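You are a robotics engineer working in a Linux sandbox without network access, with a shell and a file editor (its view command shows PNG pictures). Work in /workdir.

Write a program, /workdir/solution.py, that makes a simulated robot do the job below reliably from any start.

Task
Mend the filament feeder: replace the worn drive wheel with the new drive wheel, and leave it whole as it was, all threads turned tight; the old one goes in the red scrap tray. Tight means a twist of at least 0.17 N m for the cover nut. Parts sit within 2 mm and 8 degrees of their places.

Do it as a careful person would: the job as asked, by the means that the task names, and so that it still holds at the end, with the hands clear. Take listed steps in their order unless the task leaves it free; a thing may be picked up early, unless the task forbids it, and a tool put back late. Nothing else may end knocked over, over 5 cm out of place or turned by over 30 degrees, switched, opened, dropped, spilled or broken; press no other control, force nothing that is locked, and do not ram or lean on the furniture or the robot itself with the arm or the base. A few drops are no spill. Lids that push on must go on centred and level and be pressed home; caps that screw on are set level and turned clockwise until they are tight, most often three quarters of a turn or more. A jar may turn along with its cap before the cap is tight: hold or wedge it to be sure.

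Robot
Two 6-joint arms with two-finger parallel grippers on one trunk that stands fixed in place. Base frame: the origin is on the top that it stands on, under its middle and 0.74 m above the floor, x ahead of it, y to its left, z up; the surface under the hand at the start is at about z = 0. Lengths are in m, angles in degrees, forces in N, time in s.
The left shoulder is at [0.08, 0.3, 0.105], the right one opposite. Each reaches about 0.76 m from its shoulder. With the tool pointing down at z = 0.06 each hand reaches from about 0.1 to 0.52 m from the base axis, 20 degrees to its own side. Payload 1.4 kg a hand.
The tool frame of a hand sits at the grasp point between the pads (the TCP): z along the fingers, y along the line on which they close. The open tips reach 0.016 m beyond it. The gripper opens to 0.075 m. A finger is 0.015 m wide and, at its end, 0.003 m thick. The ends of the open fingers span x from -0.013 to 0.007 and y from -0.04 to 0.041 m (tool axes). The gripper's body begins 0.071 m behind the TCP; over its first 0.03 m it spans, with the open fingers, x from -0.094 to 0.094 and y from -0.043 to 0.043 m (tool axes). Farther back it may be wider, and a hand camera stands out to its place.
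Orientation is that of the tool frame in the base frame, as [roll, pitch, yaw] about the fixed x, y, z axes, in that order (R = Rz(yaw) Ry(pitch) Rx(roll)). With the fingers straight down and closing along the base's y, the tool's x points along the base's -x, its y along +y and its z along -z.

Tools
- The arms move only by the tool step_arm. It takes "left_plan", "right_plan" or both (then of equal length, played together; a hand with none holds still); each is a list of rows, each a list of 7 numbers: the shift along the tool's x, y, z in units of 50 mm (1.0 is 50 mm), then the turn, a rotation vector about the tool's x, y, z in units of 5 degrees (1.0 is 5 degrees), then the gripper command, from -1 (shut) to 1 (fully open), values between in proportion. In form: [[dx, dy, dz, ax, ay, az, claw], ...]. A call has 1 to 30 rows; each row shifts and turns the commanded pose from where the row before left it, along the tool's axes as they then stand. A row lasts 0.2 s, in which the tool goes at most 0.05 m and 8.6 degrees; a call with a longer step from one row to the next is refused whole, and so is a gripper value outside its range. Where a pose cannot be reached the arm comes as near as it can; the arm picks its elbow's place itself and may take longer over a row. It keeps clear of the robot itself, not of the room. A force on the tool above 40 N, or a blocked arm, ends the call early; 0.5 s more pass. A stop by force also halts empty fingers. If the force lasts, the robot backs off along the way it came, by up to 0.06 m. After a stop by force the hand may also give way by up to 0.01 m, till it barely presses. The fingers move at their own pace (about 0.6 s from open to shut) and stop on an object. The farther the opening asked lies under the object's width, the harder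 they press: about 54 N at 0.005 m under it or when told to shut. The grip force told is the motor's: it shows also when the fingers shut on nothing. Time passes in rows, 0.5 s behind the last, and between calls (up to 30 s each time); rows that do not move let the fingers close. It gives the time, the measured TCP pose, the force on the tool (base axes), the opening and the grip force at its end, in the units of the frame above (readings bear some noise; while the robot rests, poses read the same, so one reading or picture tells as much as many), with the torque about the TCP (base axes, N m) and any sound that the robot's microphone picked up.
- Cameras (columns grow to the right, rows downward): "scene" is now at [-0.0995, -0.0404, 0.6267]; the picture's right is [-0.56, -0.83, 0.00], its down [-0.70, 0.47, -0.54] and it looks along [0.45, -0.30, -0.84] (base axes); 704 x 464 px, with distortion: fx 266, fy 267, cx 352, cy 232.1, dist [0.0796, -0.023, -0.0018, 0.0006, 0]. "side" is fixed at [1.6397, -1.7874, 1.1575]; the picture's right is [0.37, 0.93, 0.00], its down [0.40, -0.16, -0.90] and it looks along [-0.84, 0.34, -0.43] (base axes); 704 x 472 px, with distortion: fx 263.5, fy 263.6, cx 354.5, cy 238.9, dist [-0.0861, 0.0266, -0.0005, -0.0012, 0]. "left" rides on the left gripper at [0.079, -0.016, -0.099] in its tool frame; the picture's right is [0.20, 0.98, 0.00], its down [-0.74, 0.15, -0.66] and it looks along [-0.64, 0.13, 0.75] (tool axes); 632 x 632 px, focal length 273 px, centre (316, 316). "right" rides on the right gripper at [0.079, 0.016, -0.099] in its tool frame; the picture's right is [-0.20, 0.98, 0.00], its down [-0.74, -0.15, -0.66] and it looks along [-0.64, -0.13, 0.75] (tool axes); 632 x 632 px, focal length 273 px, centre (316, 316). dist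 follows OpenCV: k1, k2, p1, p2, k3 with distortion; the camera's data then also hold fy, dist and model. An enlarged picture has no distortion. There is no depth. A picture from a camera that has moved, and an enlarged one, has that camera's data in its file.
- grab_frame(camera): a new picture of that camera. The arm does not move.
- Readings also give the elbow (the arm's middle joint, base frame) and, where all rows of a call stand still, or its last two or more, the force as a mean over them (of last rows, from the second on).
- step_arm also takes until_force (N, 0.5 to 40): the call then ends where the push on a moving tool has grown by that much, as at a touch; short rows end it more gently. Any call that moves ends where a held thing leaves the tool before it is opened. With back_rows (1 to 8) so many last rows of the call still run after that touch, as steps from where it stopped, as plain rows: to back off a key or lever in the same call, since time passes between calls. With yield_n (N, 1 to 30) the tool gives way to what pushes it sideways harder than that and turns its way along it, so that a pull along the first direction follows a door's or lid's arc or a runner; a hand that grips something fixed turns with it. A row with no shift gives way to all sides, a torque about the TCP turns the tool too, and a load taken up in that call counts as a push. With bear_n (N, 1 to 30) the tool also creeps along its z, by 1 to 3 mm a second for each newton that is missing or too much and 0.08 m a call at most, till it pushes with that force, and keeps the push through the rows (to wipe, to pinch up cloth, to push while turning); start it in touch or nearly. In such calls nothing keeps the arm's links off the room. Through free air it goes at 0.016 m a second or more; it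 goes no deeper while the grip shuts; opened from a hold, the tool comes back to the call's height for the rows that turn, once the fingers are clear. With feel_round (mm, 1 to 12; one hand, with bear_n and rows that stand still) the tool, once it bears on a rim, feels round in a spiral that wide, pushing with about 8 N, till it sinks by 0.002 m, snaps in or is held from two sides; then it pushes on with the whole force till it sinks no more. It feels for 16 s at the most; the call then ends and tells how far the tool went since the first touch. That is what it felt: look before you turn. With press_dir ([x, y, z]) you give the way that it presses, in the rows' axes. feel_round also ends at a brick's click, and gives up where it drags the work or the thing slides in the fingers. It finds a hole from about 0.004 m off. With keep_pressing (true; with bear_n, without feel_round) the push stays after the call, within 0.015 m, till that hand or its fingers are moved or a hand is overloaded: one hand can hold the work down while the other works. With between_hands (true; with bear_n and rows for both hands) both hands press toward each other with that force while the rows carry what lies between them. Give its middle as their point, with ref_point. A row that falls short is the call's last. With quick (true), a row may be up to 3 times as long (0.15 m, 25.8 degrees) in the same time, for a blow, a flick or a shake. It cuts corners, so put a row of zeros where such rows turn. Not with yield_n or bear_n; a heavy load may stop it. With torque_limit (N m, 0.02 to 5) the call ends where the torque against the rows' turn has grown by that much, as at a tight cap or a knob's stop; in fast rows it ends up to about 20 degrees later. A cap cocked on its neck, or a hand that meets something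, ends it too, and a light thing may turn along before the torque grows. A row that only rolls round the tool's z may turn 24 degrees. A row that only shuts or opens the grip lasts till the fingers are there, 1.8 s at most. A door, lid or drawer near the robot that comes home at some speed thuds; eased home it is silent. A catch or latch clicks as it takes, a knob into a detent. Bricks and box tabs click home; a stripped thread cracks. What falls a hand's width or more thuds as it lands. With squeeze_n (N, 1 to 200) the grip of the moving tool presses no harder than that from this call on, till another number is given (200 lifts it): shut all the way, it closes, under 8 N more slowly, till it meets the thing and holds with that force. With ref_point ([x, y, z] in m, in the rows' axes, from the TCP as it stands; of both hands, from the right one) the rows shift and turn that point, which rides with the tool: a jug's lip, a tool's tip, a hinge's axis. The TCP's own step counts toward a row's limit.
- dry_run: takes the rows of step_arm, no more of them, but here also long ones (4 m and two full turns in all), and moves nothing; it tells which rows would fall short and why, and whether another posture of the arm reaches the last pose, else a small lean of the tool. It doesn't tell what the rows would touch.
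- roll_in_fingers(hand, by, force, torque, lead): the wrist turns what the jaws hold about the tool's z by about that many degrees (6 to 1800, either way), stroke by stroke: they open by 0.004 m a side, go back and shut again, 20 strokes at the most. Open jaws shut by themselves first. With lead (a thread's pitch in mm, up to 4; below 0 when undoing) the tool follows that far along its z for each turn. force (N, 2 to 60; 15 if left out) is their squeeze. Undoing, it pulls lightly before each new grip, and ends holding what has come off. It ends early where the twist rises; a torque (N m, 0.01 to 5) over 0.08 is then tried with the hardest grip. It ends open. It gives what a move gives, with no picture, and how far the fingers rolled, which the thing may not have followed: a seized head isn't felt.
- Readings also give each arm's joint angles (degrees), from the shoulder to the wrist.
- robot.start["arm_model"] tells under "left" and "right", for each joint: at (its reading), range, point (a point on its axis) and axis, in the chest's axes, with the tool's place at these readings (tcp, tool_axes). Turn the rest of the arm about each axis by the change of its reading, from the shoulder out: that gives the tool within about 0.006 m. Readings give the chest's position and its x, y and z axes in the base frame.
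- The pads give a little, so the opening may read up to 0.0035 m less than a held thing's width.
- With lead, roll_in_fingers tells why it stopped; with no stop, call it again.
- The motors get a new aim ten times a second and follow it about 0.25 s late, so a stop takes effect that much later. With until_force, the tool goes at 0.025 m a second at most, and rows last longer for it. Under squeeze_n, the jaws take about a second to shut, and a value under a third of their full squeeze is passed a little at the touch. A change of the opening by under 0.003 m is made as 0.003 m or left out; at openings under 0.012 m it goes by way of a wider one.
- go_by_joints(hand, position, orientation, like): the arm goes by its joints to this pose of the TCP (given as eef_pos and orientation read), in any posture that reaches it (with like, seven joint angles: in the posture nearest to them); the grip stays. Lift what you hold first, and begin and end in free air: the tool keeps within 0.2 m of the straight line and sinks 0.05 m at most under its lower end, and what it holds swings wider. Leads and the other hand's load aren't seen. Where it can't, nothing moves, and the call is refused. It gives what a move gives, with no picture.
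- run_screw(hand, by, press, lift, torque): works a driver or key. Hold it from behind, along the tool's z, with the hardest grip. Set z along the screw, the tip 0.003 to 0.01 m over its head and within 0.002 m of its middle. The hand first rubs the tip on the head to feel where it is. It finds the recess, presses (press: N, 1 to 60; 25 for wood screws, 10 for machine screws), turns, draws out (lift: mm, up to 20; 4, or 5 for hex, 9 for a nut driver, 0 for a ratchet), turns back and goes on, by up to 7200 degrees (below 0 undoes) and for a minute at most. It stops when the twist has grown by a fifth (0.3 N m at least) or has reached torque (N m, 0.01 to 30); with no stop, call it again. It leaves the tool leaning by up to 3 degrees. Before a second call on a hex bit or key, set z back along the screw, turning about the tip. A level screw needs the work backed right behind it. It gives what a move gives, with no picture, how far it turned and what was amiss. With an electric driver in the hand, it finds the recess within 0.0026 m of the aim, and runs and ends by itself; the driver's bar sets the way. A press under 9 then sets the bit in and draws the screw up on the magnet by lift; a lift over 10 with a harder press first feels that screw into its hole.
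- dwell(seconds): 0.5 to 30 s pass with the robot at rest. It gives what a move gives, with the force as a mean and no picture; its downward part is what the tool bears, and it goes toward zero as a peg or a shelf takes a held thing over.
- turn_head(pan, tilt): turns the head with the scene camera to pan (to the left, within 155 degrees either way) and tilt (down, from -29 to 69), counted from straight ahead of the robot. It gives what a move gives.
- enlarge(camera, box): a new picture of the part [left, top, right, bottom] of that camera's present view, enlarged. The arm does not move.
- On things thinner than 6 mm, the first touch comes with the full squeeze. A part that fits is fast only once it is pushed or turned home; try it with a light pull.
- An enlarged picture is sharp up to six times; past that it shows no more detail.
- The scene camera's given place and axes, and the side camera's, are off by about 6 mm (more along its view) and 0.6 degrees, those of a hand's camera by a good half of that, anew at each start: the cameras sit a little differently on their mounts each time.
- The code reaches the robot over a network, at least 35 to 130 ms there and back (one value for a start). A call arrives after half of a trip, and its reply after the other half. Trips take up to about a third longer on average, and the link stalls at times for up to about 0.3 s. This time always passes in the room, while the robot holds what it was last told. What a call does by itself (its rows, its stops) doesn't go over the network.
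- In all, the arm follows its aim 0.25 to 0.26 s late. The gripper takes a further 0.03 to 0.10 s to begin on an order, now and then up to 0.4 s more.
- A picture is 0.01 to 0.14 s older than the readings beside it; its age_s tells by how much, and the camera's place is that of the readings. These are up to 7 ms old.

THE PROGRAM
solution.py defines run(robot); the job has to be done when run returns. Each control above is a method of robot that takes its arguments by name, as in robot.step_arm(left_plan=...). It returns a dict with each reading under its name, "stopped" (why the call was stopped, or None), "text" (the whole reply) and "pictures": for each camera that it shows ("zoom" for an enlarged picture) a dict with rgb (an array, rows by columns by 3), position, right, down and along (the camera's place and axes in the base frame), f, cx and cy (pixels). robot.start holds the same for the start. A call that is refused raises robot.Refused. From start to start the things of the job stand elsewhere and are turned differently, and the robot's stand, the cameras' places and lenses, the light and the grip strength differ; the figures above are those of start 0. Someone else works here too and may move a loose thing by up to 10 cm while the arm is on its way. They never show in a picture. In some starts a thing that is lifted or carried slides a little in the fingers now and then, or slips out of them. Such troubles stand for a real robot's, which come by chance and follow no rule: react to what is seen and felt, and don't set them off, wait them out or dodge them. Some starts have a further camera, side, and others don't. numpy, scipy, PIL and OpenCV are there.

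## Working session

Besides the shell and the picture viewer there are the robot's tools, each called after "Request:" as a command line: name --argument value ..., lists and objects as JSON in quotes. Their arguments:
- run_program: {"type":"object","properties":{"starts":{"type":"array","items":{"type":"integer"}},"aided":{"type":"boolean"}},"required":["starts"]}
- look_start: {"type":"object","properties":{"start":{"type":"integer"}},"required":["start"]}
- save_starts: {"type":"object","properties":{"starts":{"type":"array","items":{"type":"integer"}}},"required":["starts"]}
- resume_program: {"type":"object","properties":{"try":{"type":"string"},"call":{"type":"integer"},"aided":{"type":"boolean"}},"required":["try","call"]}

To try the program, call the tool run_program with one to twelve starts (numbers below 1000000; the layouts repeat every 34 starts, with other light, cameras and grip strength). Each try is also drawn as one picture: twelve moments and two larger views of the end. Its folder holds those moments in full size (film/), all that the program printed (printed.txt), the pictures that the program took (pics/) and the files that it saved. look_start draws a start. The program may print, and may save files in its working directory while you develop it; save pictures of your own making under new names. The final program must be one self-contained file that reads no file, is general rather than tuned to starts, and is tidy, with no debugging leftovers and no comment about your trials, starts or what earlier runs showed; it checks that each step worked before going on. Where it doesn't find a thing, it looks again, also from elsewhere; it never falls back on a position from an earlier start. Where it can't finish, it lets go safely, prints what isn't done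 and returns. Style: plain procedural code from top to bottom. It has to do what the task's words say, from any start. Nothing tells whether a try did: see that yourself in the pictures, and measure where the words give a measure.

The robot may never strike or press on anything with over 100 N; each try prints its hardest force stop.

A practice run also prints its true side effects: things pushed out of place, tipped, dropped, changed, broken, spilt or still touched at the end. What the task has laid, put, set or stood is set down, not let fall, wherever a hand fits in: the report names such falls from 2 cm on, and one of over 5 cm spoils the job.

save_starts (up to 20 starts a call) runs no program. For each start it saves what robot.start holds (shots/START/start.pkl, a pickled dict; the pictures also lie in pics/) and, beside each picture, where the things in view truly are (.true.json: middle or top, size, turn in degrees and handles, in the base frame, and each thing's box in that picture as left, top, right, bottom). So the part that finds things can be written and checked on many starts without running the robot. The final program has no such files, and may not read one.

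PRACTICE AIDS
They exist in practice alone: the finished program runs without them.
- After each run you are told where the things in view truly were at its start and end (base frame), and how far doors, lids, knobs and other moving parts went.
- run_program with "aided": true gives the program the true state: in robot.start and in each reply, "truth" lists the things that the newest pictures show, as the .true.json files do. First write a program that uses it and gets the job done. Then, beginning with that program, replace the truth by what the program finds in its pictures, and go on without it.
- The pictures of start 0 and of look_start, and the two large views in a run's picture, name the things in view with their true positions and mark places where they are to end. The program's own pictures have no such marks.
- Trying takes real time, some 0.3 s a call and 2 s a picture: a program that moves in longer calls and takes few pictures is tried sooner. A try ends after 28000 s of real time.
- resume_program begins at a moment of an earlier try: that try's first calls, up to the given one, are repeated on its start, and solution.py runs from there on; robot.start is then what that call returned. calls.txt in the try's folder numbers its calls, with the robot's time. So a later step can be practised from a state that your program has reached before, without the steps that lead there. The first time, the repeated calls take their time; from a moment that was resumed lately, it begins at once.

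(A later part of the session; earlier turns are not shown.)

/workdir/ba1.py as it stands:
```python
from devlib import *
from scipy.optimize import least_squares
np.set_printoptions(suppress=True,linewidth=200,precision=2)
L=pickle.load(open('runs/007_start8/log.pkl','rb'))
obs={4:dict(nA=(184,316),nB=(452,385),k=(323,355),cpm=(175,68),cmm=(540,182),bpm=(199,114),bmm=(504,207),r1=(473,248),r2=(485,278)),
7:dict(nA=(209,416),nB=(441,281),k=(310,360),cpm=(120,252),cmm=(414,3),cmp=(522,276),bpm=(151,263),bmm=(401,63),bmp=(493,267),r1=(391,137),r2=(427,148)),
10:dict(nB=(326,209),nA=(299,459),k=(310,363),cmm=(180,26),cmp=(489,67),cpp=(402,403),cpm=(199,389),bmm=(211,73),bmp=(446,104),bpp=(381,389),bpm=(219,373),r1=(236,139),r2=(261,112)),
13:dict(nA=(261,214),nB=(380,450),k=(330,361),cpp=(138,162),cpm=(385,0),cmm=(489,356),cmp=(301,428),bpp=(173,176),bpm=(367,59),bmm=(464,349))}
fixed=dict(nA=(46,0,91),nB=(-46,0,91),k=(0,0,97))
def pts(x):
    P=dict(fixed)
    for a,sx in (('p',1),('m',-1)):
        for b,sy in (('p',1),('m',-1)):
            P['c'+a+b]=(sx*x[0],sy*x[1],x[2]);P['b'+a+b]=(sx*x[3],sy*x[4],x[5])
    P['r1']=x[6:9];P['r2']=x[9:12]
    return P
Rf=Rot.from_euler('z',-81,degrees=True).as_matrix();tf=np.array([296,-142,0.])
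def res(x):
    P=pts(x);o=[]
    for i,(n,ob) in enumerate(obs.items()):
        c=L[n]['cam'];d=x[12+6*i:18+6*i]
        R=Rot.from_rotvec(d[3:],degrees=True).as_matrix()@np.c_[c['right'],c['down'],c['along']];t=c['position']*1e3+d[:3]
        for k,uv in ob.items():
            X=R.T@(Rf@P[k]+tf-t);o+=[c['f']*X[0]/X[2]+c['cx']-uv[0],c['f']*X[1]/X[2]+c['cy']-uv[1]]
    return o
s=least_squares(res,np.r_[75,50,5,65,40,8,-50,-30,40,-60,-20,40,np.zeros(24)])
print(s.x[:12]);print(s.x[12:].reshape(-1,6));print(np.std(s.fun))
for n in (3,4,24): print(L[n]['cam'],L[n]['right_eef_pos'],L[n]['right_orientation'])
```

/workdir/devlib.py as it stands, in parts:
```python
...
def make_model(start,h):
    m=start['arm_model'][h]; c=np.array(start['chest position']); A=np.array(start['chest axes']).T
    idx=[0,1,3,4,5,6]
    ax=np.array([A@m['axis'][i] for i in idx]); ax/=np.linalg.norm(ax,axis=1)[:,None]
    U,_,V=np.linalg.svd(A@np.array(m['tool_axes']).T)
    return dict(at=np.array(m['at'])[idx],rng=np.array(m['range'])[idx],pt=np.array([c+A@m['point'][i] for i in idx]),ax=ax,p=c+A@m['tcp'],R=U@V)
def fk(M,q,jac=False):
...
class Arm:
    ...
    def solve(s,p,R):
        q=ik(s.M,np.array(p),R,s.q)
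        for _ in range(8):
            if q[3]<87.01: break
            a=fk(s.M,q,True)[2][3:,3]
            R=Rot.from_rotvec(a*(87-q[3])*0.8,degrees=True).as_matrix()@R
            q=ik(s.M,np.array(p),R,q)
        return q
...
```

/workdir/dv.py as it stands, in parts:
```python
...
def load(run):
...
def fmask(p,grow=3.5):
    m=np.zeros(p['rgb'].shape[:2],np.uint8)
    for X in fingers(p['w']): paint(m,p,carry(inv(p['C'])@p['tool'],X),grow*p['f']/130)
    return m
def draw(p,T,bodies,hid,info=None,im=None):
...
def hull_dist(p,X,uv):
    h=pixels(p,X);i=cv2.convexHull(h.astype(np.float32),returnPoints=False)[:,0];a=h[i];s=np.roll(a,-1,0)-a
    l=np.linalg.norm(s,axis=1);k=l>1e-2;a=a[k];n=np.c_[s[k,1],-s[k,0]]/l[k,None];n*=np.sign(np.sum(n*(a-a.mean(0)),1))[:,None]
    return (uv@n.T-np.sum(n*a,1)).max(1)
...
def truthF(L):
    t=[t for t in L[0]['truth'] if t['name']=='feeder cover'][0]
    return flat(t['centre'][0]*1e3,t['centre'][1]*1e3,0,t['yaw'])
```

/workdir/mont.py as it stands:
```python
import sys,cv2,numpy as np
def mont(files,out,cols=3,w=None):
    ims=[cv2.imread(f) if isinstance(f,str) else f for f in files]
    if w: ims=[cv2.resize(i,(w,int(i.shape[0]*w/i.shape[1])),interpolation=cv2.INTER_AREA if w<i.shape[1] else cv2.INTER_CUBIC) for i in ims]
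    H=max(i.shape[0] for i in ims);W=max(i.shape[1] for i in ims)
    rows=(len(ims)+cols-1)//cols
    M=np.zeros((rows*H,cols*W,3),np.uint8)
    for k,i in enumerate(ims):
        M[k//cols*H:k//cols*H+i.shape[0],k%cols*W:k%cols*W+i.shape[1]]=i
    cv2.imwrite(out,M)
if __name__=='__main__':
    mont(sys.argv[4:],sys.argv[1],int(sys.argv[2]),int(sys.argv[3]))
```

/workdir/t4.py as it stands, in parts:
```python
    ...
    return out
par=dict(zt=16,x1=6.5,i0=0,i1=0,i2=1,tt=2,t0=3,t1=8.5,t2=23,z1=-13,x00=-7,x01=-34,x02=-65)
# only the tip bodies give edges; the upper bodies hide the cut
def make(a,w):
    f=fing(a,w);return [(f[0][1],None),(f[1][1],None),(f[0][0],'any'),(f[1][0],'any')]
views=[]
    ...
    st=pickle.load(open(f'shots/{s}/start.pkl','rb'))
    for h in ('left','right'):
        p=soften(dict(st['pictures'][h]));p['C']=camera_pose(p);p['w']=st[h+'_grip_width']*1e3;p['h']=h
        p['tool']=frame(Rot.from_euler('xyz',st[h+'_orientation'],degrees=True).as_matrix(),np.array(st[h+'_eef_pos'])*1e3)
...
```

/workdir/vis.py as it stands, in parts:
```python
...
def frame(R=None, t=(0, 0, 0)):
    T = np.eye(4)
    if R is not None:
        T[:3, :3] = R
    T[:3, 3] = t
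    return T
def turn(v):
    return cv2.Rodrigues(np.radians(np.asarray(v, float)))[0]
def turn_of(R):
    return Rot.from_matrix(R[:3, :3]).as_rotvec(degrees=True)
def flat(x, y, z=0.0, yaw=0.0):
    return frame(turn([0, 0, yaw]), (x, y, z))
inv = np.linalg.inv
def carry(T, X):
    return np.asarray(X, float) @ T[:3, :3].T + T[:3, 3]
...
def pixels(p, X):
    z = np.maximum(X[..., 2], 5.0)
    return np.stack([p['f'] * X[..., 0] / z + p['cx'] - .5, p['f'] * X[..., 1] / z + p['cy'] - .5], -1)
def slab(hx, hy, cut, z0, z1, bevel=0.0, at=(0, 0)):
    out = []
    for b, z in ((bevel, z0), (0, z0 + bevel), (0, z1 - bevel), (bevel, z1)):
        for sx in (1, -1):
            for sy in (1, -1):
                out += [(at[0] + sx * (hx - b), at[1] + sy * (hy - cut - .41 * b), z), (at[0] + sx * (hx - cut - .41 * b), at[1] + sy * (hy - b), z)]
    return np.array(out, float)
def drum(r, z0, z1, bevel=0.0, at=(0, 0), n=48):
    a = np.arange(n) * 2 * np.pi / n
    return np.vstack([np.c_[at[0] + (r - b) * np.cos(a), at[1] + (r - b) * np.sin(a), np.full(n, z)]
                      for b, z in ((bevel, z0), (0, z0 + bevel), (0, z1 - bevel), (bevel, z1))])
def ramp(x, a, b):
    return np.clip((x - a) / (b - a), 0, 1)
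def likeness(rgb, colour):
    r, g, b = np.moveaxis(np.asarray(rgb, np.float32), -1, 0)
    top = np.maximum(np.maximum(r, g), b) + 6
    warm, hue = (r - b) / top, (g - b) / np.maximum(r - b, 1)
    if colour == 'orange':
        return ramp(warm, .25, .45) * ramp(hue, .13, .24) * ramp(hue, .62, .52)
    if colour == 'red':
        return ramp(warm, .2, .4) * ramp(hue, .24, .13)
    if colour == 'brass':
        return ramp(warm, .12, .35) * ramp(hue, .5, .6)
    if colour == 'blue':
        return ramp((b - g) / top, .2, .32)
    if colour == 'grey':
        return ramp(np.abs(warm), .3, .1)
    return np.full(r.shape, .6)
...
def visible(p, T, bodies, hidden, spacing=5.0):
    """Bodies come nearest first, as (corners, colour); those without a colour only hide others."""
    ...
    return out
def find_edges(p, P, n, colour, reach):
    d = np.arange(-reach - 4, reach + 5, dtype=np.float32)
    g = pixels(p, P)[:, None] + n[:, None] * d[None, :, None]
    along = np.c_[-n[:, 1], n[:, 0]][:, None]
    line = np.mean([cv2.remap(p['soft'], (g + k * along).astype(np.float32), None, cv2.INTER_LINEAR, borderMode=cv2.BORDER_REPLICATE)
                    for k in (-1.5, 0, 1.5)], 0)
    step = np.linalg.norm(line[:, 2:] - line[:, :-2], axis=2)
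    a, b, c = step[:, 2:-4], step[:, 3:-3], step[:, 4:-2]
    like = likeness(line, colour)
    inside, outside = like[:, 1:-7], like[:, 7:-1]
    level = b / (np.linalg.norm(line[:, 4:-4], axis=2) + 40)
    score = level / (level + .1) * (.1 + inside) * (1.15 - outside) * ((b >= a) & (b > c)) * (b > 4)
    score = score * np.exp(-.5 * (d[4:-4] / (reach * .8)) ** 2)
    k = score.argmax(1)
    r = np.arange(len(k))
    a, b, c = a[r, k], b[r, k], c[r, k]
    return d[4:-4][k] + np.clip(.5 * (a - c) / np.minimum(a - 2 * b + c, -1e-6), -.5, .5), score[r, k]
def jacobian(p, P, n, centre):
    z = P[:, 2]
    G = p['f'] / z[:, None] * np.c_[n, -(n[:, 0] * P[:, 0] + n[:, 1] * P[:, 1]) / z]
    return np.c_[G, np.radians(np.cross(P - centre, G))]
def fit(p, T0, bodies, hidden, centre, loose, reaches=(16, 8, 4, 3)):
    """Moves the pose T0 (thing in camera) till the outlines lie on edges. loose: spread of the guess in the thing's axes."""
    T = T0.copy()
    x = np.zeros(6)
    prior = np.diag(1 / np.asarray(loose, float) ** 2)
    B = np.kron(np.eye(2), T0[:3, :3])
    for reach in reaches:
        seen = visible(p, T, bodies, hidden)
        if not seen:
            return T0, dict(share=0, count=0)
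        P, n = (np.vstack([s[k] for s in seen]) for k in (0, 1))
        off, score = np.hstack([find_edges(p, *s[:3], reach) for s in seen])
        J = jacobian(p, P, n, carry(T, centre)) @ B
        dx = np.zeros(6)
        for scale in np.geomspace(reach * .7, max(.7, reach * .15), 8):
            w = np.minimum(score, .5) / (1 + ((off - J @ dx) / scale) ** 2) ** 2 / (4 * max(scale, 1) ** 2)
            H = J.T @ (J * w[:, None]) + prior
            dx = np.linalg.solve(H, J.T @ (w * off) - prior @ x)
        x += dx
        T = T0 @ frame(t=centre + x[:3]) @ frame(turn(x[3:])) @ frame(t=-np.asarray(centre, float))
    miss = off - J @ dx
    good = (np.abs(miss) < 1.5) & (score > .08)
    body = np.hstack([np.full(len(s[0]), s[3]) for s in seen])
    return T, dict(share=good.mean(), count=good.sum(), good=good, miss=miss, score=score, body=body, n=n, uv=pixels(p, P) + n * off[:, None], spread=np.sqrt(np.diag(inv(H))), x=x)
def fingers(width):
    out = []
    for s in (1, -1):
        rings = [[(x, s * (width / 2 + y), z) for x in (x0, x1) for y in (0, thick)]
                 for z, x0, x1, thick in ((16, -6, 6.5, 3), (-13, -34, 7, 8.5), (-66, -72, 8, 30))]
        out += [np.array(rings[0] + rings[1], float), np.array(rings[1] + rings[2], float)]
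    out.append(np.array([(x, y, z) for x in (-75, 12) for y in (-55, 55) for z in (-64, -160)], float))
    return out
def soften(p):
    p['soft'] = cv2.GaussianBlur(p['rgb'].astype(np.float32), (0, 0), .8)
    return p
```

View /workdir/v/a.png

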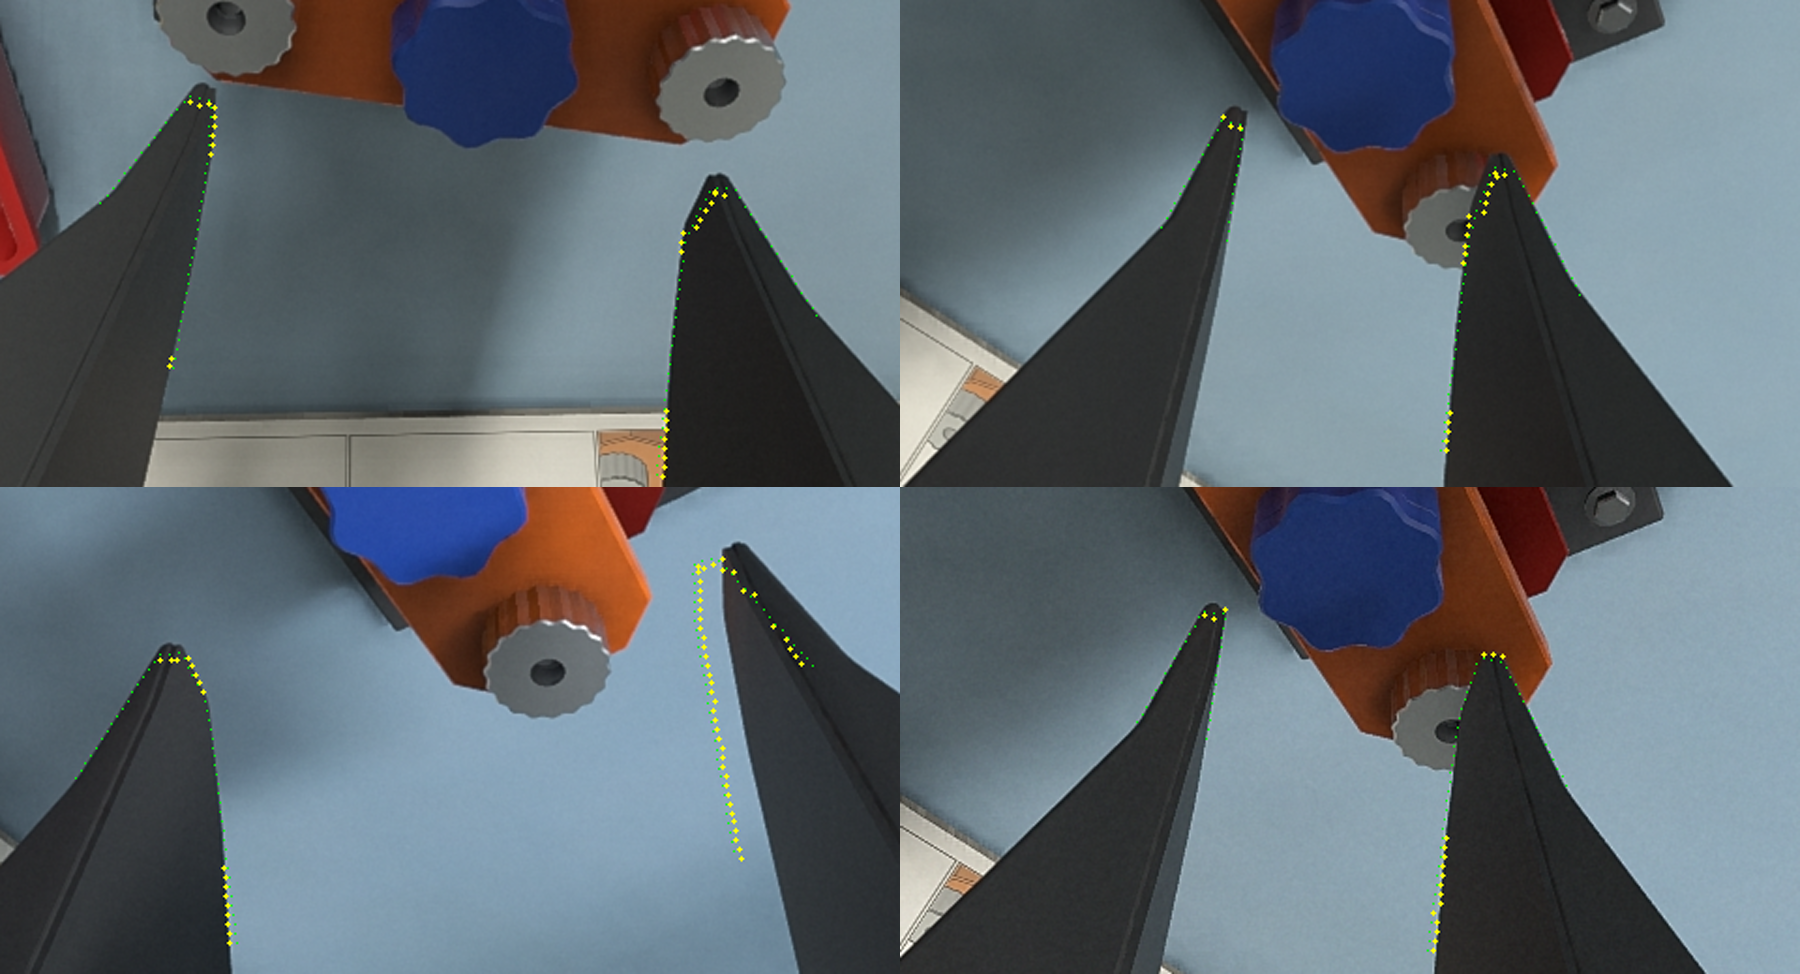

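```bash
cd /workdir; python3 - <<'E'
s=open('vis.py').read()
a=s.index('def find_edges');b=s.index('def jacobian')
s=s[:a]+'''def edge_scores(p, P, n, colour, reach):
    d = np.arange(-reach - 4, reach + 5, dtype=np.float32)
    g = pixels(p, P)[:, None] + n[:, None] * d[None, :, None]
    along = np.c_[-n[:, 1], n[:, 0]][:, None]
    line = np.mean([cv2.remap(p['soft'], (g + k * along).astype(np.float32), None, cv2.INTER_LINEAR, borderMode=cv2.BORDER_REPLICATE)
                    for k in (-1.5, 0, 1.5)], 0)
    step = np.linalg.norm(line[:, 2:] - line[:, :-2], axis=2)
    a, b, c = step[:, 2:-4], step[:, 3:-3], step[:, 4:-2]
    like = likeness(line, colour)
    inside, outside = like[:, 1:-7], like[:, 7:-1]
    if colour == 'dark':
        outside = outside * ramp(line[:, 7:-1].sum(2) / (line[:, 1:-7].sum(2) + 9), 1.6, 1)
    level = b / (np.linalg.norm(line[:, 4:-4], axis=2) + 40)
    score = level / (level + .1) * (.1 + inside) * (1.15 - outside) * ((b >= a) & (b > c)) * (b > 4)
    return score, d[4:-4] + np.clip(.5 * (a - c) / np.minimum(a - 2 * b + c, -1e-6), -.5, .5)
def find_edges(p, P, n, colour, reach):
    score, d = edge_scores(p, P, n, colour, reach)
    k = (score * np.exp(-.5 * (d / (reach * .8)) ** 2)).argmax(1)
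    r = np.arange(len(k))
    return d[r, k], score[r, k]
def shifted(T, centre, x):
    return T @ frame(t=centre + x[:3]) @ frame(turn(x[3:])) @ frame(t=-np.asarray(centre, float))
def search(p, T0, bodies, hidden, centre, loose, reach):
    """A wide, rough search round the pose T0 for the place where most of the outline lies on edges."""
    seen = visible(p, T0, bodies, hidden, 7)
    if not seen:
        return T0
    P, n = (np.vstack([s[k] for s in seen]) for k in (0, 1))
    score = np.vstack([edge_scores(p, *s[:3], reach)[0] for s in seen]).astype(np.float32)
    score[:, [0, -1]] = 0
    J = jacobian(p, P, n, carry(T0, centre)) @ np.kron(np.eye(2), T0[:3, :3]) * loose
    rng = np.random.default_rng(0)
    best = np.zeros((1, 6))
    last = 1e3
    for width in np.geomspace(max(reach / 5, 2), 1.5, 7):
        field = np.max([np.roll(np.pad(score, ((0, 0), (40, 40))), k, 1) * np.exp(-.5 * (k / width) ** 2)
                        for k in range(-int(2 * width), int(2 * width) + 1)], 0)
        root = np.linalg.cholesky(inv(np.eye(6) + J.T @ J / len(J) * 3 / last ** 2))
        x = np.vstack([best, best[rng.integers(len(best), size=2500)] + rng.normal(size=(2500, 6)) @ root.T])
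        k = np.clip(np.rint(x @ J.T).astype(int) + reach + 40, 0, field.shape[1] - 1)
        value = field[np.arange(len(J)), k].mean(1) - .002 * (x ** 2).sum(1)
        best, last = x[np.argsort(-value)[:30]], width
    return shifted(T0, centre, best[0] * loose)
'''+s[b:]
s=s.replace("""    if colour == 'grey':""","""    if colour == 'dark':
        return ramp(np.abs(warm), .35, .15) * ramp(top, 150, 90)
    if colour == 'grey':""")
s=s.replace("T = T0 @ frame(t=centre + x[:3]) @ frame(turn(x[3:])) @ frame(t=-np.asarray(centre, float))\n    miss","T = shifted(T0, centre, x)\n    miss")
s=s.replace("""reaches=(16, 8, 4, 3)):""","""reaches=(16, 8, 4, 3), first=None):""").replace("""    T = T0.copy()
    x = np.zeros(6)
""","""    T = T0.copy() if first is None else first
    D = inv(T0) @ T
    x = np.r_[carry(D, centre) - centre, turn_of(D)]
""")
open('vis.py','w').write(s)
s=open('t4.py').read()
s=s[:s.index("for h in ('left','right'):\n    Ts")].replace("'any'","'dark'").replace("zt=16,x1=6.5","zt=16.5,x1=8")
s+='''
from scipy.optimize import least_squares
loose=np.array([2.5,2.5,2.5,.3,.3,.3])
groups={}
for i,v in enumerate(views): groups.setdefault(v['run'] if 'runs' in v['run'] else i,[]).append(v)
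names=[k for k in par];par0=dict(par)
for it in range(7):
    H=np.eye(len(names))/3.**2;g=np.array([par[k]-par0[k] for k in names])/3.**2;X=[];sh=[];al=[]
    for key,vs in groups.items():
        A=np.diag(1/loose**2);Bm=np.zeros((len(names),6));gp=np.zeros(6);T=None
        for v in vs:
            p=v['p'];c=inv(v['T0'])[:3,3];B=make(par,p['w'])
            if it<3 : v['T']=search(p,v['T0'],B,v['hid'],c,loose,int(p['f']/18))
            v['T'],info=fit(p,v['T0'],B,v['hid'],c,loose,(6,4,3) if it>1 else (8,6),v['T']);v['info']=info
            sh.append(info['share'])
            if info['share']<.5: continue
            if T is None: T=v['T'];gp+=A@info['x'];X.append(np.r_[info['x'],p['h']=='left'])
            def res(B,T): return np.hstack([hull_dist(p,carry(T,B[b][0]),info['uv'][info['body']==b]) for b in np.unique(info['body'])])
            r=res(B,T);w=np.minimum(info['score'],.5)/(1+(r/(1.2 if it>2 else 3))**2)**2;al.append(r)
            Js=np.array([(res(make(dict(par,**{k:par[k]+.02}),p['w']),T)-r)/.02 for k in names]).T
            Jp=np.array([(res(B,shifted(T,c,d))-r)/.01 for d in np.eye(6)*.01]).T
            A=A+Jp.T@(Jp*w[:,None]);Bm+=Js.T@(Jp*w[:,None]);gp+=Jp.T@(w*r)
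            H+=Js.T@(Js*w[:,None]);g+=Js.T@(w*r)
        H-=Bm@inv(A)@Bm.T;g-=Bm@inv(A)@gp
    for k,x in zip(names,-np.linalg.solve(H,g)): par[k]+=x
    X=np.array(X)
    print(it,np.mean(sh).round(3),np.sort(sh)[:4],np.median(np.abs(np.hstack(al))).round(3),{k:round(float(par[k]),2) for k in names})
for l in (0,1): print(X[X[:,6]==l].mean(0),X[X[:,6]==l].std(0))
print(dict(zip(names,np.sqrt(np.diag(inv(H))).round(2).tolist())))
for key,vs in list(groups.items())[:4]:
    xs=np.array([v['info']['x'] for v in vs]);print(key,xs.mean(0),xs.std(0))
pickle.dump({k:[v['T'] for v in vs] for k,vs in list(groups.items())[:4]},open('fing009.pkl','wb'))
ims=[]
for v in views[0:4:3]+views[20:44:21]:
    p=v['p'];ims.append(draw(p,v['T'],make(par,p['w']),v['hid'],v['info'])[340:600,80:560])
mont(ims,'v/a.png',2,800)
'''
open('t4.py','w').write(s)
E
time python3 t4.py
```

```text
0 0.573 [0.19 0.25 0.27 0.28] 0.765 {'zt': 16.81, 'x1': 6.37, 'i0': -0.04, 'i1': 0.48, 'i2': 1.0, 'tt': 2.0, 't0': 2.92, 't1': 8.66, 't2': 23.0, 'z1': -15.67, 'x00': -6.9, 'x01': -31.23, 'x02': -65.0}
1 0.793 [0.29 0.29 0.3  0.3 ] 0.318 {'zt': 16.66, 'x1': 6.11, 'i0': 0.05, 'i1': 0.7, 'i2': 1.0, 'tt': 2.0, 't0': 2.74, 't1': 8.55, 't2': 23.0, 'z1': -15.79, 'x00': -7.02, 'x01': -30.65, 'x02': -65.0}
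2 0.804 [0.25 0.28 0.28 0.3 ] 0.336 {'zt': 16.4, 'x1': 6.1, 'i0': 0.07, 'i1': 0.7, 'i2': 1.0, 'tt': 2.0, 't0': 2.65, 't1': 8.41, 't2': 23.0, 'z1': -15.81, 'x00': -7.01, 'x01': -30.47, 'x02': -65.0}
3 0.805 [0.3  0.3  0.3  0.31] 0.336 {'zt': 16.3, 'x1': 6.13, 'i0': 0.1, 'i1': 0.72, 'i2': 1.0, 'tt': 2.0, 't0': 2.7, 't1': 8.36, 't2': 23.0, 'z1': -15.79, 'x00': -6.84, 'x01': -30.39, 'x02': -65.0}
4 0.806 [0.28 0.28 0.32 0.32] 0.329 {'zt': 16.28, 'x1': 6.19, 'i0': 0.11, 'i1': 0.73, 'i2': 1.0, 'tt': 2.0, 't0': 2.72, 't1': 8.36, 't2': 23.0, 'z1': -15.84, 'x00': -6.7, 'x01': -30.36, 'x02': -65.0}
5 0.804 [0.28 0.28 0.32 0.33] 0.325 {'zt': 16.28, 'x1': 6.19, 'i0': 0.12, 'i1': 0.72, 'i2': 1.0, 'tt': 2.0, 't0': 2.72, 't1': 8.36, 't2': 23.0, 'z1': -15.84, 'x00': -6.66, 'x01': -30.37, 'x02': -65.0}
6 0.805 [0.28 0.28 0.32 0.33] 0.325 {'zt': 16.28, 'x1': 6.2, 'i0': 0.13, 'i1': 0.72, 'i2': 1.0, 'tt': 2.0, 't0': 2.72, 't1': 8.36, 't2': 23.0, 'z1': -15.85, 'x00': -6.64, 'x01': -30.36, 'x02': -65.0}
[ 0.13  0.21 -0.24 -0.   -0.   -0.01  0.  ] [1.57 1.46 1.55 0.04 0.05 0.04 0.  ]
[ 0.55 -1.09  0.1   0.02  0.02  0.03  1.  ] [1.58 1.87 1.28 0.05 0.04 0.05 0.  ]
{'zt': 0.35, 'x1': 0.28, 'i0': 0.04, 'i1': 0.08, 'i2': 3.0, 'tt': 3.0, 't0': 0.03, 't1': 0.44, 't2': 3.0, 'z1': 2.36, 'x00': 0.3, 'x01': 1.83, 'x02': 3.0}
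runs/009_start26 [-1.31  2.57  1.87 -0.05  0.01 -0.03] [1.04 0.39 1.58 0.02 0.01 0.01]
runs/009_start27 [ 2.73  1.7  -0.9  -0.04  0.05 -0.02] [1.34 0.69 2.02 0.02 0.02 0.01]
runs/009_start60 [-0.4   0.23 -1.72 -0.04 -0.05 -0.01] [0.24 0.18 0.41 0.01 0.01 0.02]
runs/009_start8 [-0.75 -2.12  1.79  0.04  0.03  0.02] [0.66 0.26 0.92 0.02 0.01 0.01]
real	0m15.165s
user	0m22.706s
sys	0m0.675s
```

View /workdir/v/a.png

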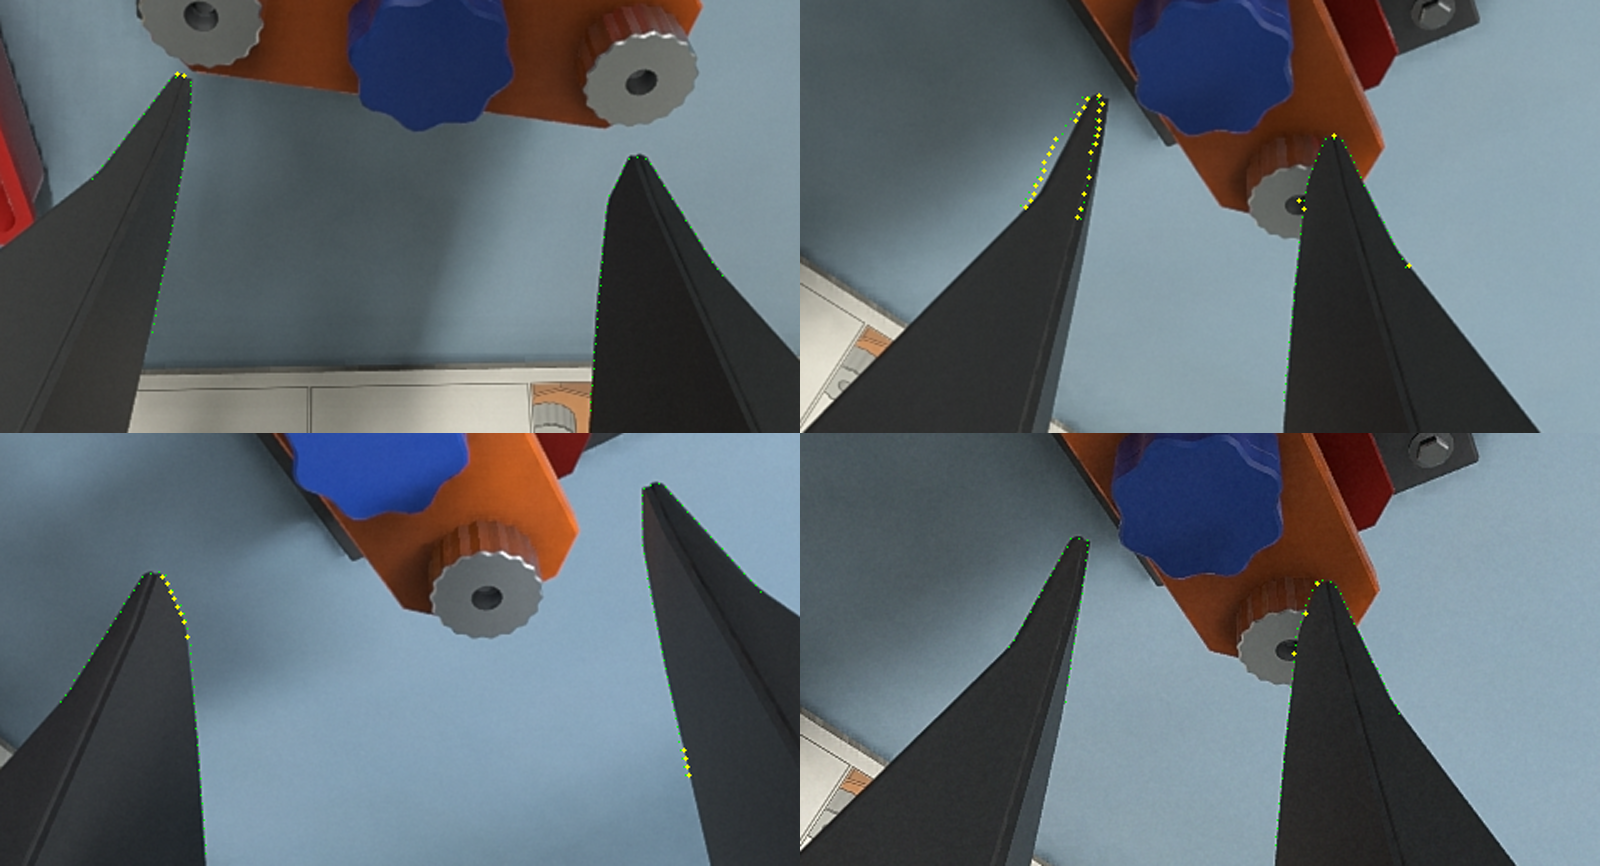

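```bash
cd /workdir; cat >> t4.py <<'E'
for key,vs in list(groups.items())[:2]:
    for v in vs[:13]: print(key[-2:],v['p']['n'],round(v['p']['w'],1),v['info']['share'].round(2),v['info']['x'][:3],inv(v['T0'])[:3,3],v['p']['d']['time'],v['p']['age_s'])
E
python3 t4.py | tail -26
```

```text
26 3 75.0 0.98 [-2.68  2.72  3.6 ] [ 79.81 -17.37 -98.66] 4.9 0.024
26 5 75.0 0.98 [-2.35  2.86  3.61] [ 80.07 -17.34 -98.65] 7.5 0.033
26 7 55.9 0.96 [-1.99  2.58  3.26] [ 79.99 -17.62 -98.52] 10.0 0.042
26 9 37.1 0.65 [-0.06  1.73 -0.16] [ 79.88 -16.67 -98.59] 12.6 0.04
26 11 26.0 0.8 [-0.87  2.61  1.19] [ 80.35 -16.83 -98.59] 15.2 0.049
26 13 15.0 0.8 [-0.22  2.45  0.29] [ 80.33 -17.   -98.63] 17.8 0.024
26 17 75.0 0.98 [-2.18  2.84  3.61] [ 80.25 -17.59 -98.6 ] 24.3 0.049
26 19 75.0 0.96 [-2.46  2.81  3.3 ] [ 79.72 -17.33 -98.51] 26.7 0.048
26 21 55.9 0.95 [-1.89  2.71  2.61] [ 80.17 -16.9  -98.56] 29.7 0.022
26 23 38.1 0.6 [ 0.35  1.67 -0.22] [ 80.21 -17.17 -98.7 ] 31.7 0.042
26 25 26.0 0.79 [-0.71  2.53  0.54] [ 79.91 -16.81 -98.24] 33.2 0.033
26 27 15.0 0.82 [-0.38  2.7   0.12] [ 79.87 -16.58 -98.29] 35.0 0.019
26 31 75.0 0.95 [-2.36  3.24  3.09] [ 79.92 -16.67 -98.66] 40.2 0.027
27 3 74.9 0.87 [ 4.32  2.21 -3.78] [ 78.72  16.94 -98.84] 4.6 0.03
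27 5 74.9 0.89 [ 4.36  2.26 -4.14] [ 78.7   16.74 -99.23] 7.2 0.033
27 7 55.9 0.86 [ 4.44  2.51 -3.78] [ 78.84  16.68 -99.04] 9.7 0.017
27 9 37.0 0.59 [ 3.26  2.2  -0.23] [ 78.96  17.16 -98.89] 12.2 0.044
27 11 25.9 0.62 [1.07 0.97 0.75] [ 78.64  17.25 -99.1 ] 14.7 0.024
27 13 14.9 0.64 [1.06 1.13 0.63] [ 78.61  17.03 -99.15] 17.3 0.027
27 17 74.9 0.84 [ 4.3   2.16 -3.95] [ 78.93  16.56 -99.19] 23.7 0.015
27 19 74.9 0.33 [3.23 2.21 0.72] [ 78.9   17.37 -99.37] 25.6 0.04
27 21 55.9 0.53 [ 3.15  2.14 -0.64] [ 78.7   16.84 -99.11] 28.2 0.031
27 23 37.9 0.62 [1.19 0.69 0.7 ] [ 78.9   16.81 -98.86] 30.6 0.03
27 25 25.9 0.77 [2.01 0.35 0.59] [ 79.23  16.3  -98.88] 35.5 0.017
27 27 14.9 0.72 [1.22 1.3  0.52] [ 78.9   16.8  -98.97] 37.0 0.028
27 31 74.9 0.88 [ 4.35  2.42 -3.65] [ 78.99  16.78 -98.8 ] 42.3 0.026
```

```bash
cd /workdir; cat > t5.py <<'E'
from dv import *
import glob
from scipy.optimize import least_squares
def fing(a,w,s):
    rings=[[(x0,s*(w/2+j),z),(x1,s*(w/2+i),z),(x1,s*(w/2+t),z),(x0,s*(w/2+t*.5),z)] for z,x0,x1,i,j,t in
      ((a['zt'],a['xt'],a['x1']-1.5,a['i0'],a['j0'],2),(a['zt']-1.5,a['x00'],a['x1'],a['i0'],a['j0'],a['t0']),(-13,a['x01'],a['x1'],a['i1'],a['j1'],a['t1']),(-50,-65,a['x1'],1,1,23))]
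    return [np.array(rings[0]+rings[1]+rings[2],float),np.array(rings[2]+rings[3],float)]
par=dict(zt=16.3,x1=6.2,i0=0.1,i1=0.7,j0=0,j1=0,t0=2.7,t1=8,x00=-6.6,x01=-29,xt=-4)
names=list(par)
obs=[];T0=[]
loose=np.array([2.5,2.5,2.5,.3,.3,.3]);hid=np.zeros((632,632),np.uint8)
for g,run in enumerate(sorted(glob.glob('runs/009*'))):
    L,ps=load(run);T0.append(inv(ps[0]['C'])@ps[0]['tool']);c=inv(T0[g])[:3,3]
    for p in ps:
        if p['w']<10: continue
        for s in (1,-1):
            f=fing(par,p['w'],s);B=[(f[1],None),(f[0],'dark')]
            T=search(p,T0[g],B,hid,c,loose,30)
            T,info=fit(p,T,B,hid,np.zeros(3),[3,3,3,3,3,3],(8,5,3))
            if info['share']>.75: obs.append((g,p,s,info['uv'][info['good']]))
print(len(obs))
def res(x,split=False):
    a=dict(zip(names,x));o=[]
    for g,p,s,uv in obs:
        T=shifted(T0[g],inv(T0[g])[:3,3],x[len(names)+7*g:][:6]);o.append(hull_dist(p,carry(T,fing(a,p['w']+x[len(names)+7*g+6],s)[0]),uv))
    if split: return o
    return np.r_[np.hstack(o),(x[:len(names)]-x0[:len(names)])/2,x[len(names):]/np.tile(np.r_[loose,.5],4),(x[0]-16.2)*10,(x[1]-6.3)*10]
x0=np.r_[[par[k] for k in names],np.zeros(28)]
s=least_squares(res,x0,loss='soft_l1',diff_step=None,max_nfev=30)
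print(dict(zip(names,s.x.round(2).tolist())));print(s.x[len(names):].reshape(4,7));print(np.median(np.abs(s.fun)))
print([(g,round(p['w']),sg,round(float(np.sqrt(np.mean(r**2))),1)) for (g,p,sg,uv),r in zip(obs,res(s.x,True))][:60])
E
time python3 t5.py
```

```text
150
{'zt': 16.2, 'x1': 6.3, 'i0': 0.15, 'i1': 0.39, 'j0': 0.16, 'j1': 0.38, 't0': 2.8, 't1': 7.87, 'x00': -7.15, 'x01': -29.29, 'xt': -3.5}
[[-3.24  2.15  4.32 -0.35  0.13 -0.11 -0.02]
 [ 2.9   3.37 -4.78  0.45  0.74  0.19  0.01]
 [-0.95 -0.23 -2.28 -0.45  0.28  0.18  0.01]
 [-2.21 -2.96  2.78  0.06  0.52 -0.3   0.01]]
0.21933059049806047
[(0, 75, 1, 0.3), (0, 75, -1, 0.3), (0, 75, 1, 0.3), (0, 75, -1, 0.3), (0, 56, 1, 0.3), (0, 56, -1, 0.3), (0, 37, 1, 0.3), (0, 37, -1, 0.6), (0, 26, 1, 0.3), (0, 26, -1, 0.7), (0, 15, 1, 0.3), (0, 15, -1, 0.7), (0, 75, 1, 0.3), (0, 75, -1, 0.3), (0, 75, 1, 0.2), (0, 75, -1, 0.3), (0, 56, 1, 0.3), (0, 56, -1, 0.4), (0, 38, 1, 0.3), (0, 38, -1, 0.3), (0, 26, 1, 0.2), (0, 26, -1, 0.5), (0, 15, 1, 0.2), (0, 15, -1, 0.5), (0, 75, 1, 0.3), (0, 75, -1, 0.4), (0, 75, 1, 0.3), (0, 75, -1, 0.3), (0, 56, 1, 0.3), (0, 56, -1, 0.3), (0, 37, 1, 0.4), (0, 37, -1, 0.5), (0, 26, 1, 0.2), (0, 26, -1, 0.7), (0, 15, 1, 0.3), (0, 15, -1, 0.5), (0, 75, 1, 0.3), (0, 75, -1, 0.3), (1, 75, 1, 0.3), (1, 75, -1, 0.3), (1, 75, 1, 0.4), (1, 75, -1, 0.3), (1, 56, 1, 0.3), (1, 56, -1, 0.4), (1, 37, 1, 0.3), (1, 37, -1, 0.3), (1, 26, 1, 0.5), (1, 26, -1, 0.3), (1, 15, 1, 0.7), (1, 15, -1, 0.5), (1, 75, 1, 0.3), (1, 75, -1, 0.3), (1, 75, 1, 0.3), (1, 75, -1, 0.3), (1, 56, 1, 0.2), (1, 56, -1, 0.3), (1, 38, -1, 0.3), (1, 26, 1, 0.9), (1, 26, -1, 0.8), (1, 15, 1, 1.3)]
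real	0m16.186s
user	0m18.601s
sys	0m0.369s
```

```bash
cd /workdir; python3 - <<'E'
s=open('vis.py').read()
a=s.index('def fingers');b=s.index('def soften')
s=s[:a]+'''def fingers(width):
    shape = ((16.2, -3.5, 4.8, .15, 2), (14.7, -7.1, 6.3, .15, 2.8), (-13, -29.3, 6.3, .4, 7.9), (-66, -74, 7, 1, 30))
    rings = [[[(x, s * (width / 2 + y), z) for x, y in ((x0, gap), (x1, gap), (x1, thick), (x0, thick / 2))]
              for z, x0, x1, gap, thick in shape] for s in (1, -1)]
    palm = [(x, y, z) for x in (-75, 12) for y in (-55, 55) for z in (-64, -160)]
    return [np.array(X, float) for X in [palm] + [r[2] + r[3] for r in rings] + [r[0] + r[1] + r[2] for r in rings]]
'''+s[b:]
s=s.replace("spread=np.sqrt(np.diag(inv(H))), x=x)","spread=np.sqrt(np.diag(inv(H))), x=x, H=H - prior)")
open('vis.py','w').write(s)
E
cat > t6.py <<'E'
from dv import *
import glob,devlib
from scipy.optimize import least_squares
B=[(drum(16,81,97),None),(drum(12,79,91,at=(46,0)),None),(drum(12,79,91,at=(-46,0)),None),(slab(58,22.1,9,70,79,1),'orange'),
 (slab(24,10,0,40,55,at=(38,-25)),None),(slab(58,31.15,8,40.6,42.1,.7),'red'),(slab(24,24,0,7,36),None),(slab(75,55,.5,2.4,7.2,.5),'grey')]
hid0=np.zeros((632,632),np.uint8);cen=np.array([0,0,80.])
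for run in sorted(glob.glob('runs/009*')):
    L,ps=load(run);F=truthF(L);h=ps[0]['h']
    M=devlib.make_model(dict(L[0],arm_model=L[0]['model']),h)
    T0=inv(ps[0]['C'])@ps[0]['tool'];c=inv(T0)[:3,3];loose=np.array([3.5,3,3.5,.4,.4,.4]);tips=[];fo=None
    for p in ps:
        f=fingers(p['w']);Bf=[(X,'dark' if i>2 else None) for i,X in enumerate(f)]
        T=search(p,T0,Bf,hid0,c,loose,40);T=search(p,T,Bf,hid0,c,loose,14)
        T,info=fit(p,T0,Bf,hid0,c,loose,(5,3,3),T)
        if p['w']>20: tips.append(np.r_[carry(inv(T0)@T,[0,0,10]),info['share']])
        if fo is None: fo=(T,info)
    print(run,np.mean(tips,0),np.std(tips,0))
    ob=[]
    for p in ps:
        hid=fmask(p);lo=np.array([8,8,8,3,3,3.]);G=inv(p['C'])@F
        T=search(p,G,B,hid,cen,lo,60);T=search(p,T,B,hid,cen,lo/2,20)
        T,info=fit(p,G,B,hid,cen,lo,(8,4,3,3),T)
        if info['share']>.8: ob.append((p,T,info))
        else: print('bad',p['n'],info['share'])
    def res(x,show=False):
        K=shifted(T0,c,x[6:12]);Ff=F@flat(x[12],x[13],x[14],x[15]);o=[]
        for p,T,info in ob:
            P,R,J=devlib.fk(M,p['d']['qm']+x[:6],True);W=frame(R,P*1e3)
            D=inv(K@inv(W)@Ff)@T;e=np.r_[carry(D,cen)-cen,turn_of(D)]
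            Jw=np.vstack([(J[:3]*1e3+np.cross(J[3:].T,carry(Ff,cen)-P*1e3).T)*np.pi/180,J[3:]]);Jw=np.kron(np.eye(2),Ff[:3,:3].T)@Jw
            S=inv(info['H'])+Jw@np.diag(np.array([.15,.05,.05,.15,.1,.3])**2)@Jw.T
            o.append(np.linalg.solve(np.linalg.cholesky(S),e))
            if show: o[-1]=np.r_[e,-np.linalg.solve(Jw,e),p['d']['qm']-p['d']['qc']]
        if show: return np.array(o)
        return np.r_[np.hstack(o),x[:6]/2,x[6:12]/loose,x[12:]/[1,1,1,.5],np.linalg.cholesky(fo[1]['H']+np.eye(6)*1e-6).T@(x[6:12]-fo[1]['x'])]
    s=least_squares(res,np.zeros(16));print(s.x,np.std(s.fun));o=res(s.x,True);print('std',o.std(0)[:12]);print('corr',[np.corrcoef(o[:,6+j],o[:,12+j])[0,1].round(2).item() for j in range(6)])
    if run[-1]=='8': print(o[:8])
E
time python3 t6.py
```

```text
runs/009_start26 [-2.49  2.72 13.1   0.93] [0.72 0.38 1.25 0.08]
[ 2.53 -0.87  0.16 -2.26  2.69  2.96 -2.22  3.5   4.16 -0.04 -0.23  0.41 -1.03  5.71  0.79 -1.3 ] 0.9341260152133748
std [0.76 0.63 0.52 0.14 0.17 0.18 0.23 0.17 0.16 0.15 0.16 0.23]
corr [0.1, 0.61, 0.66, 0.43, 0.14, 0.32]
runs/009_start27 [3.74 2.03 7.14 0.94] [0.86 0.4  1.42 0.11]
[ 0.77 -0.62 -0.05 -1.64 -0.49 -0.43  4.1   2.78 -4.09  0.34  0.12 -0.04 -1.01  4.78  1.04  1.09] 0.7647409873547896
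std [0.69 0.62 0.52 0.13 0.11 0.16 0.15 0.09 0.15 0.18 0.12 0.14]
corr [0.45, 0.41, 0.31, 0.43, 0.24, 0.21]
runs/009_start60 [-0.67  0.33  8.29  0.99] [0.1  0.03 0.21 0.01]
[ 2.51 -0.82  0.22 -2.38  2.69  3.04  0.21  0.89 -1.8  -0.17 -0.21  0.57 -1.06  6.    0.84 -1.34] 0.9339993231133694
std [0.75 0.6  0.48 0.14 0.15 0.17 0.21 0.14 0.17 0.17 0.15 0.24]
corr [0.22, 0.59, 0.49, 0.53, 0.06, 0.6]
runs/009_start8 [-1.26 -2.47 12.84  0.95] [0.43 0.17 0.74 0.07]
[ 1.33 -0.   -0.13  0.26  2.78 -1.06 -1.45 -3.12  2.91 -0.15  0.17 -0.19  1.1  -2.    0.04  0.12] 0.7400294932402601
std [0.86 0.75 0.5  0.19 0.2  0.19 0.19 0.18 0.11 0.15 0.16 0.15]
corr [0.67, 0.19, -0.16, 0.61, -0.31, 0.25]
[[-0.63  0.24 -0.63 -0.04 -0.01  0.19 -0.1  -0.14  0.02  0.09  0.01  0.08 -0.3  -0.95  1.16  0.19 -0.4   0.2 ]
 [-0.55  0.09  0.28 -0.04  0.15  0.19  0.   -0.    0.09 -0.04  0.14  0.2  -0.48  1.11 -0.7   0.64 -0.53  0.93]
 [-0.69  0.54  0.98  0.31  0.27  0.15 -0.02  0.3  -0.07  0.18  0.04  0.13 -0.29  0.84 -0.52  0.28 -0.6   1.  ]
 [ 1.22  0.29 -0.16 -0.13  0.12 -0.14  0.36  0.03 -0.05 -0.01  0.17  0.22  0.24 -0.62  0.76 -0.36 -0.35 -0.86]
 [ 1.03  0.18 -0.47 -0.1  -0.03 -0.13  0.2  -0.05 -0.06  0.01  0.02  0.08  0.44 -0.77  0.8  -0.32 -0.2  -0.66]
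 [ 0.34  0.38 -0.17  0.03 -0.03 -0.18  0.07 -0.02 -0.01  0.04 -0.04 -0.11  0.27  1.42 -1.04  0.27 -0.19 -0.83]
 [ 0.45  0.93  0.19  0.24 -0.15 -0.11 -0.02  0.05  0.02  0.1  -0.21 -0.14  0.34  1.24 -1.06  0.62 -0.11 -0.65]
 [-0.32 -0.56 -0.46 -0.1  -0.05  0.22 -0.12 -0.04 -0.08  0.01  0.    0.1  -0.32 -0.87  1.01 -0.54 -0.19  0.88]]
real	0m15.555s
user	0m26.226s
sys	0m0.235s
```

```bash
cd /workdir; cat > t7.py <<'E'
from dv import *
hid0=np.zeros((632,632),np.uint8)
L,ps=load('runs/009_start27');ims=[]
T0=inv(ps[0]['C'])@ps[0]['tool'];c=inv(T0)[:3,3];loose=np.array([3.5,3,3.5,.4,.4,.4])
for p in ps[:14]:
    if p['w']<20: continue
    f=fingers(p['w']);Bf=[(X,'dark' if i>2 else None) for i,X in enumerate(f)]
    T1=search(p,T0,Bf,hid0,c,loose,40);T2=search(p,T1,Bf,hid0,c,loose,14)
    T,info=fit(p,T0,Bf,hid0,c,loose,(5,3,3),T2)
    print(p['n'],p['w'],*[carry(inv(T0)@x,[0,0,10]) for x in (T1,T2,T)],info['share'].round(2),info['score'].mean().round(2),info['spread'])
E
python3 t7.py
```

```text
3 74.89999999999999 [4.18 2.37 5.71] [4.48 2.21 5.76] [4.24 2.19 6.14] 1.0 1.02 [0.66 0.9  0.74 0.29 0.37 0.31]
5 74.89999999999999 [4.6  2.26 5.51] [4.39 2.11 6.08] [4.22 2.19 6.05] 1.0 1.03 [0.66 0.9  0.72 0.29 0.37 0.31]
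7 55.9 [4.6  2.24 5.96] [4.27 2.25 5.98] [4.18 2.22 6.21] 1.0 0.99 [0.71 0.86 0.84 0.31 0.38 0.34]
9 37.0 [4.63 2.46 4.97] [4.41 2.29 5.63] [3.89 2.2  6.85] 1.0 0.94 [0.8  0.83 1.14 0.34 0.38 0.36]
11 25.9 [4.36 2.25 6.33] [4.19 2.17 6.68] [3.6  2.11 7.74] 0.99 0.92 [0.95 0.79 1.51 0.36 0.38 0.36]
17 74.89999999999999 [4.41 2.36 6.16] [4.41 2.21 6.07] [4.18 2.18 6.23] 1.0 1.02 [0.66 0.9  0.74 0.29 0.37 0.32]
19 74.89999999999999 [4.35 2.27 5.72] [4.33 2.25 5.82] [4.15 2.18 6.16] 1.0 0.99 [0.7  0.93 0.84 0.32 0.38 0.34]
21 55.9 [4.3  2.19 6.39] [4.2  2.14 6.17] [4.01 2.21 6.62] 1.0 0.98 [0.75 0.89 1.04 0.34 0.38 0.36]
23 37.900000000000006 [4.86 2.45 4.79] [4.17 2.27 5.88] [ 1.16  0.76 10.75] 0.63 0.65 [1.78 1.21 2.81 0.37 0.38 0.37]
25 25.9 [4.99 2.4  5.57] [4.7  2.18 5.85] [ 1.99  1.24 10.44] 0.73 0.86 [1.15 0.84 1.92 0.37 0.39 0.37]
```

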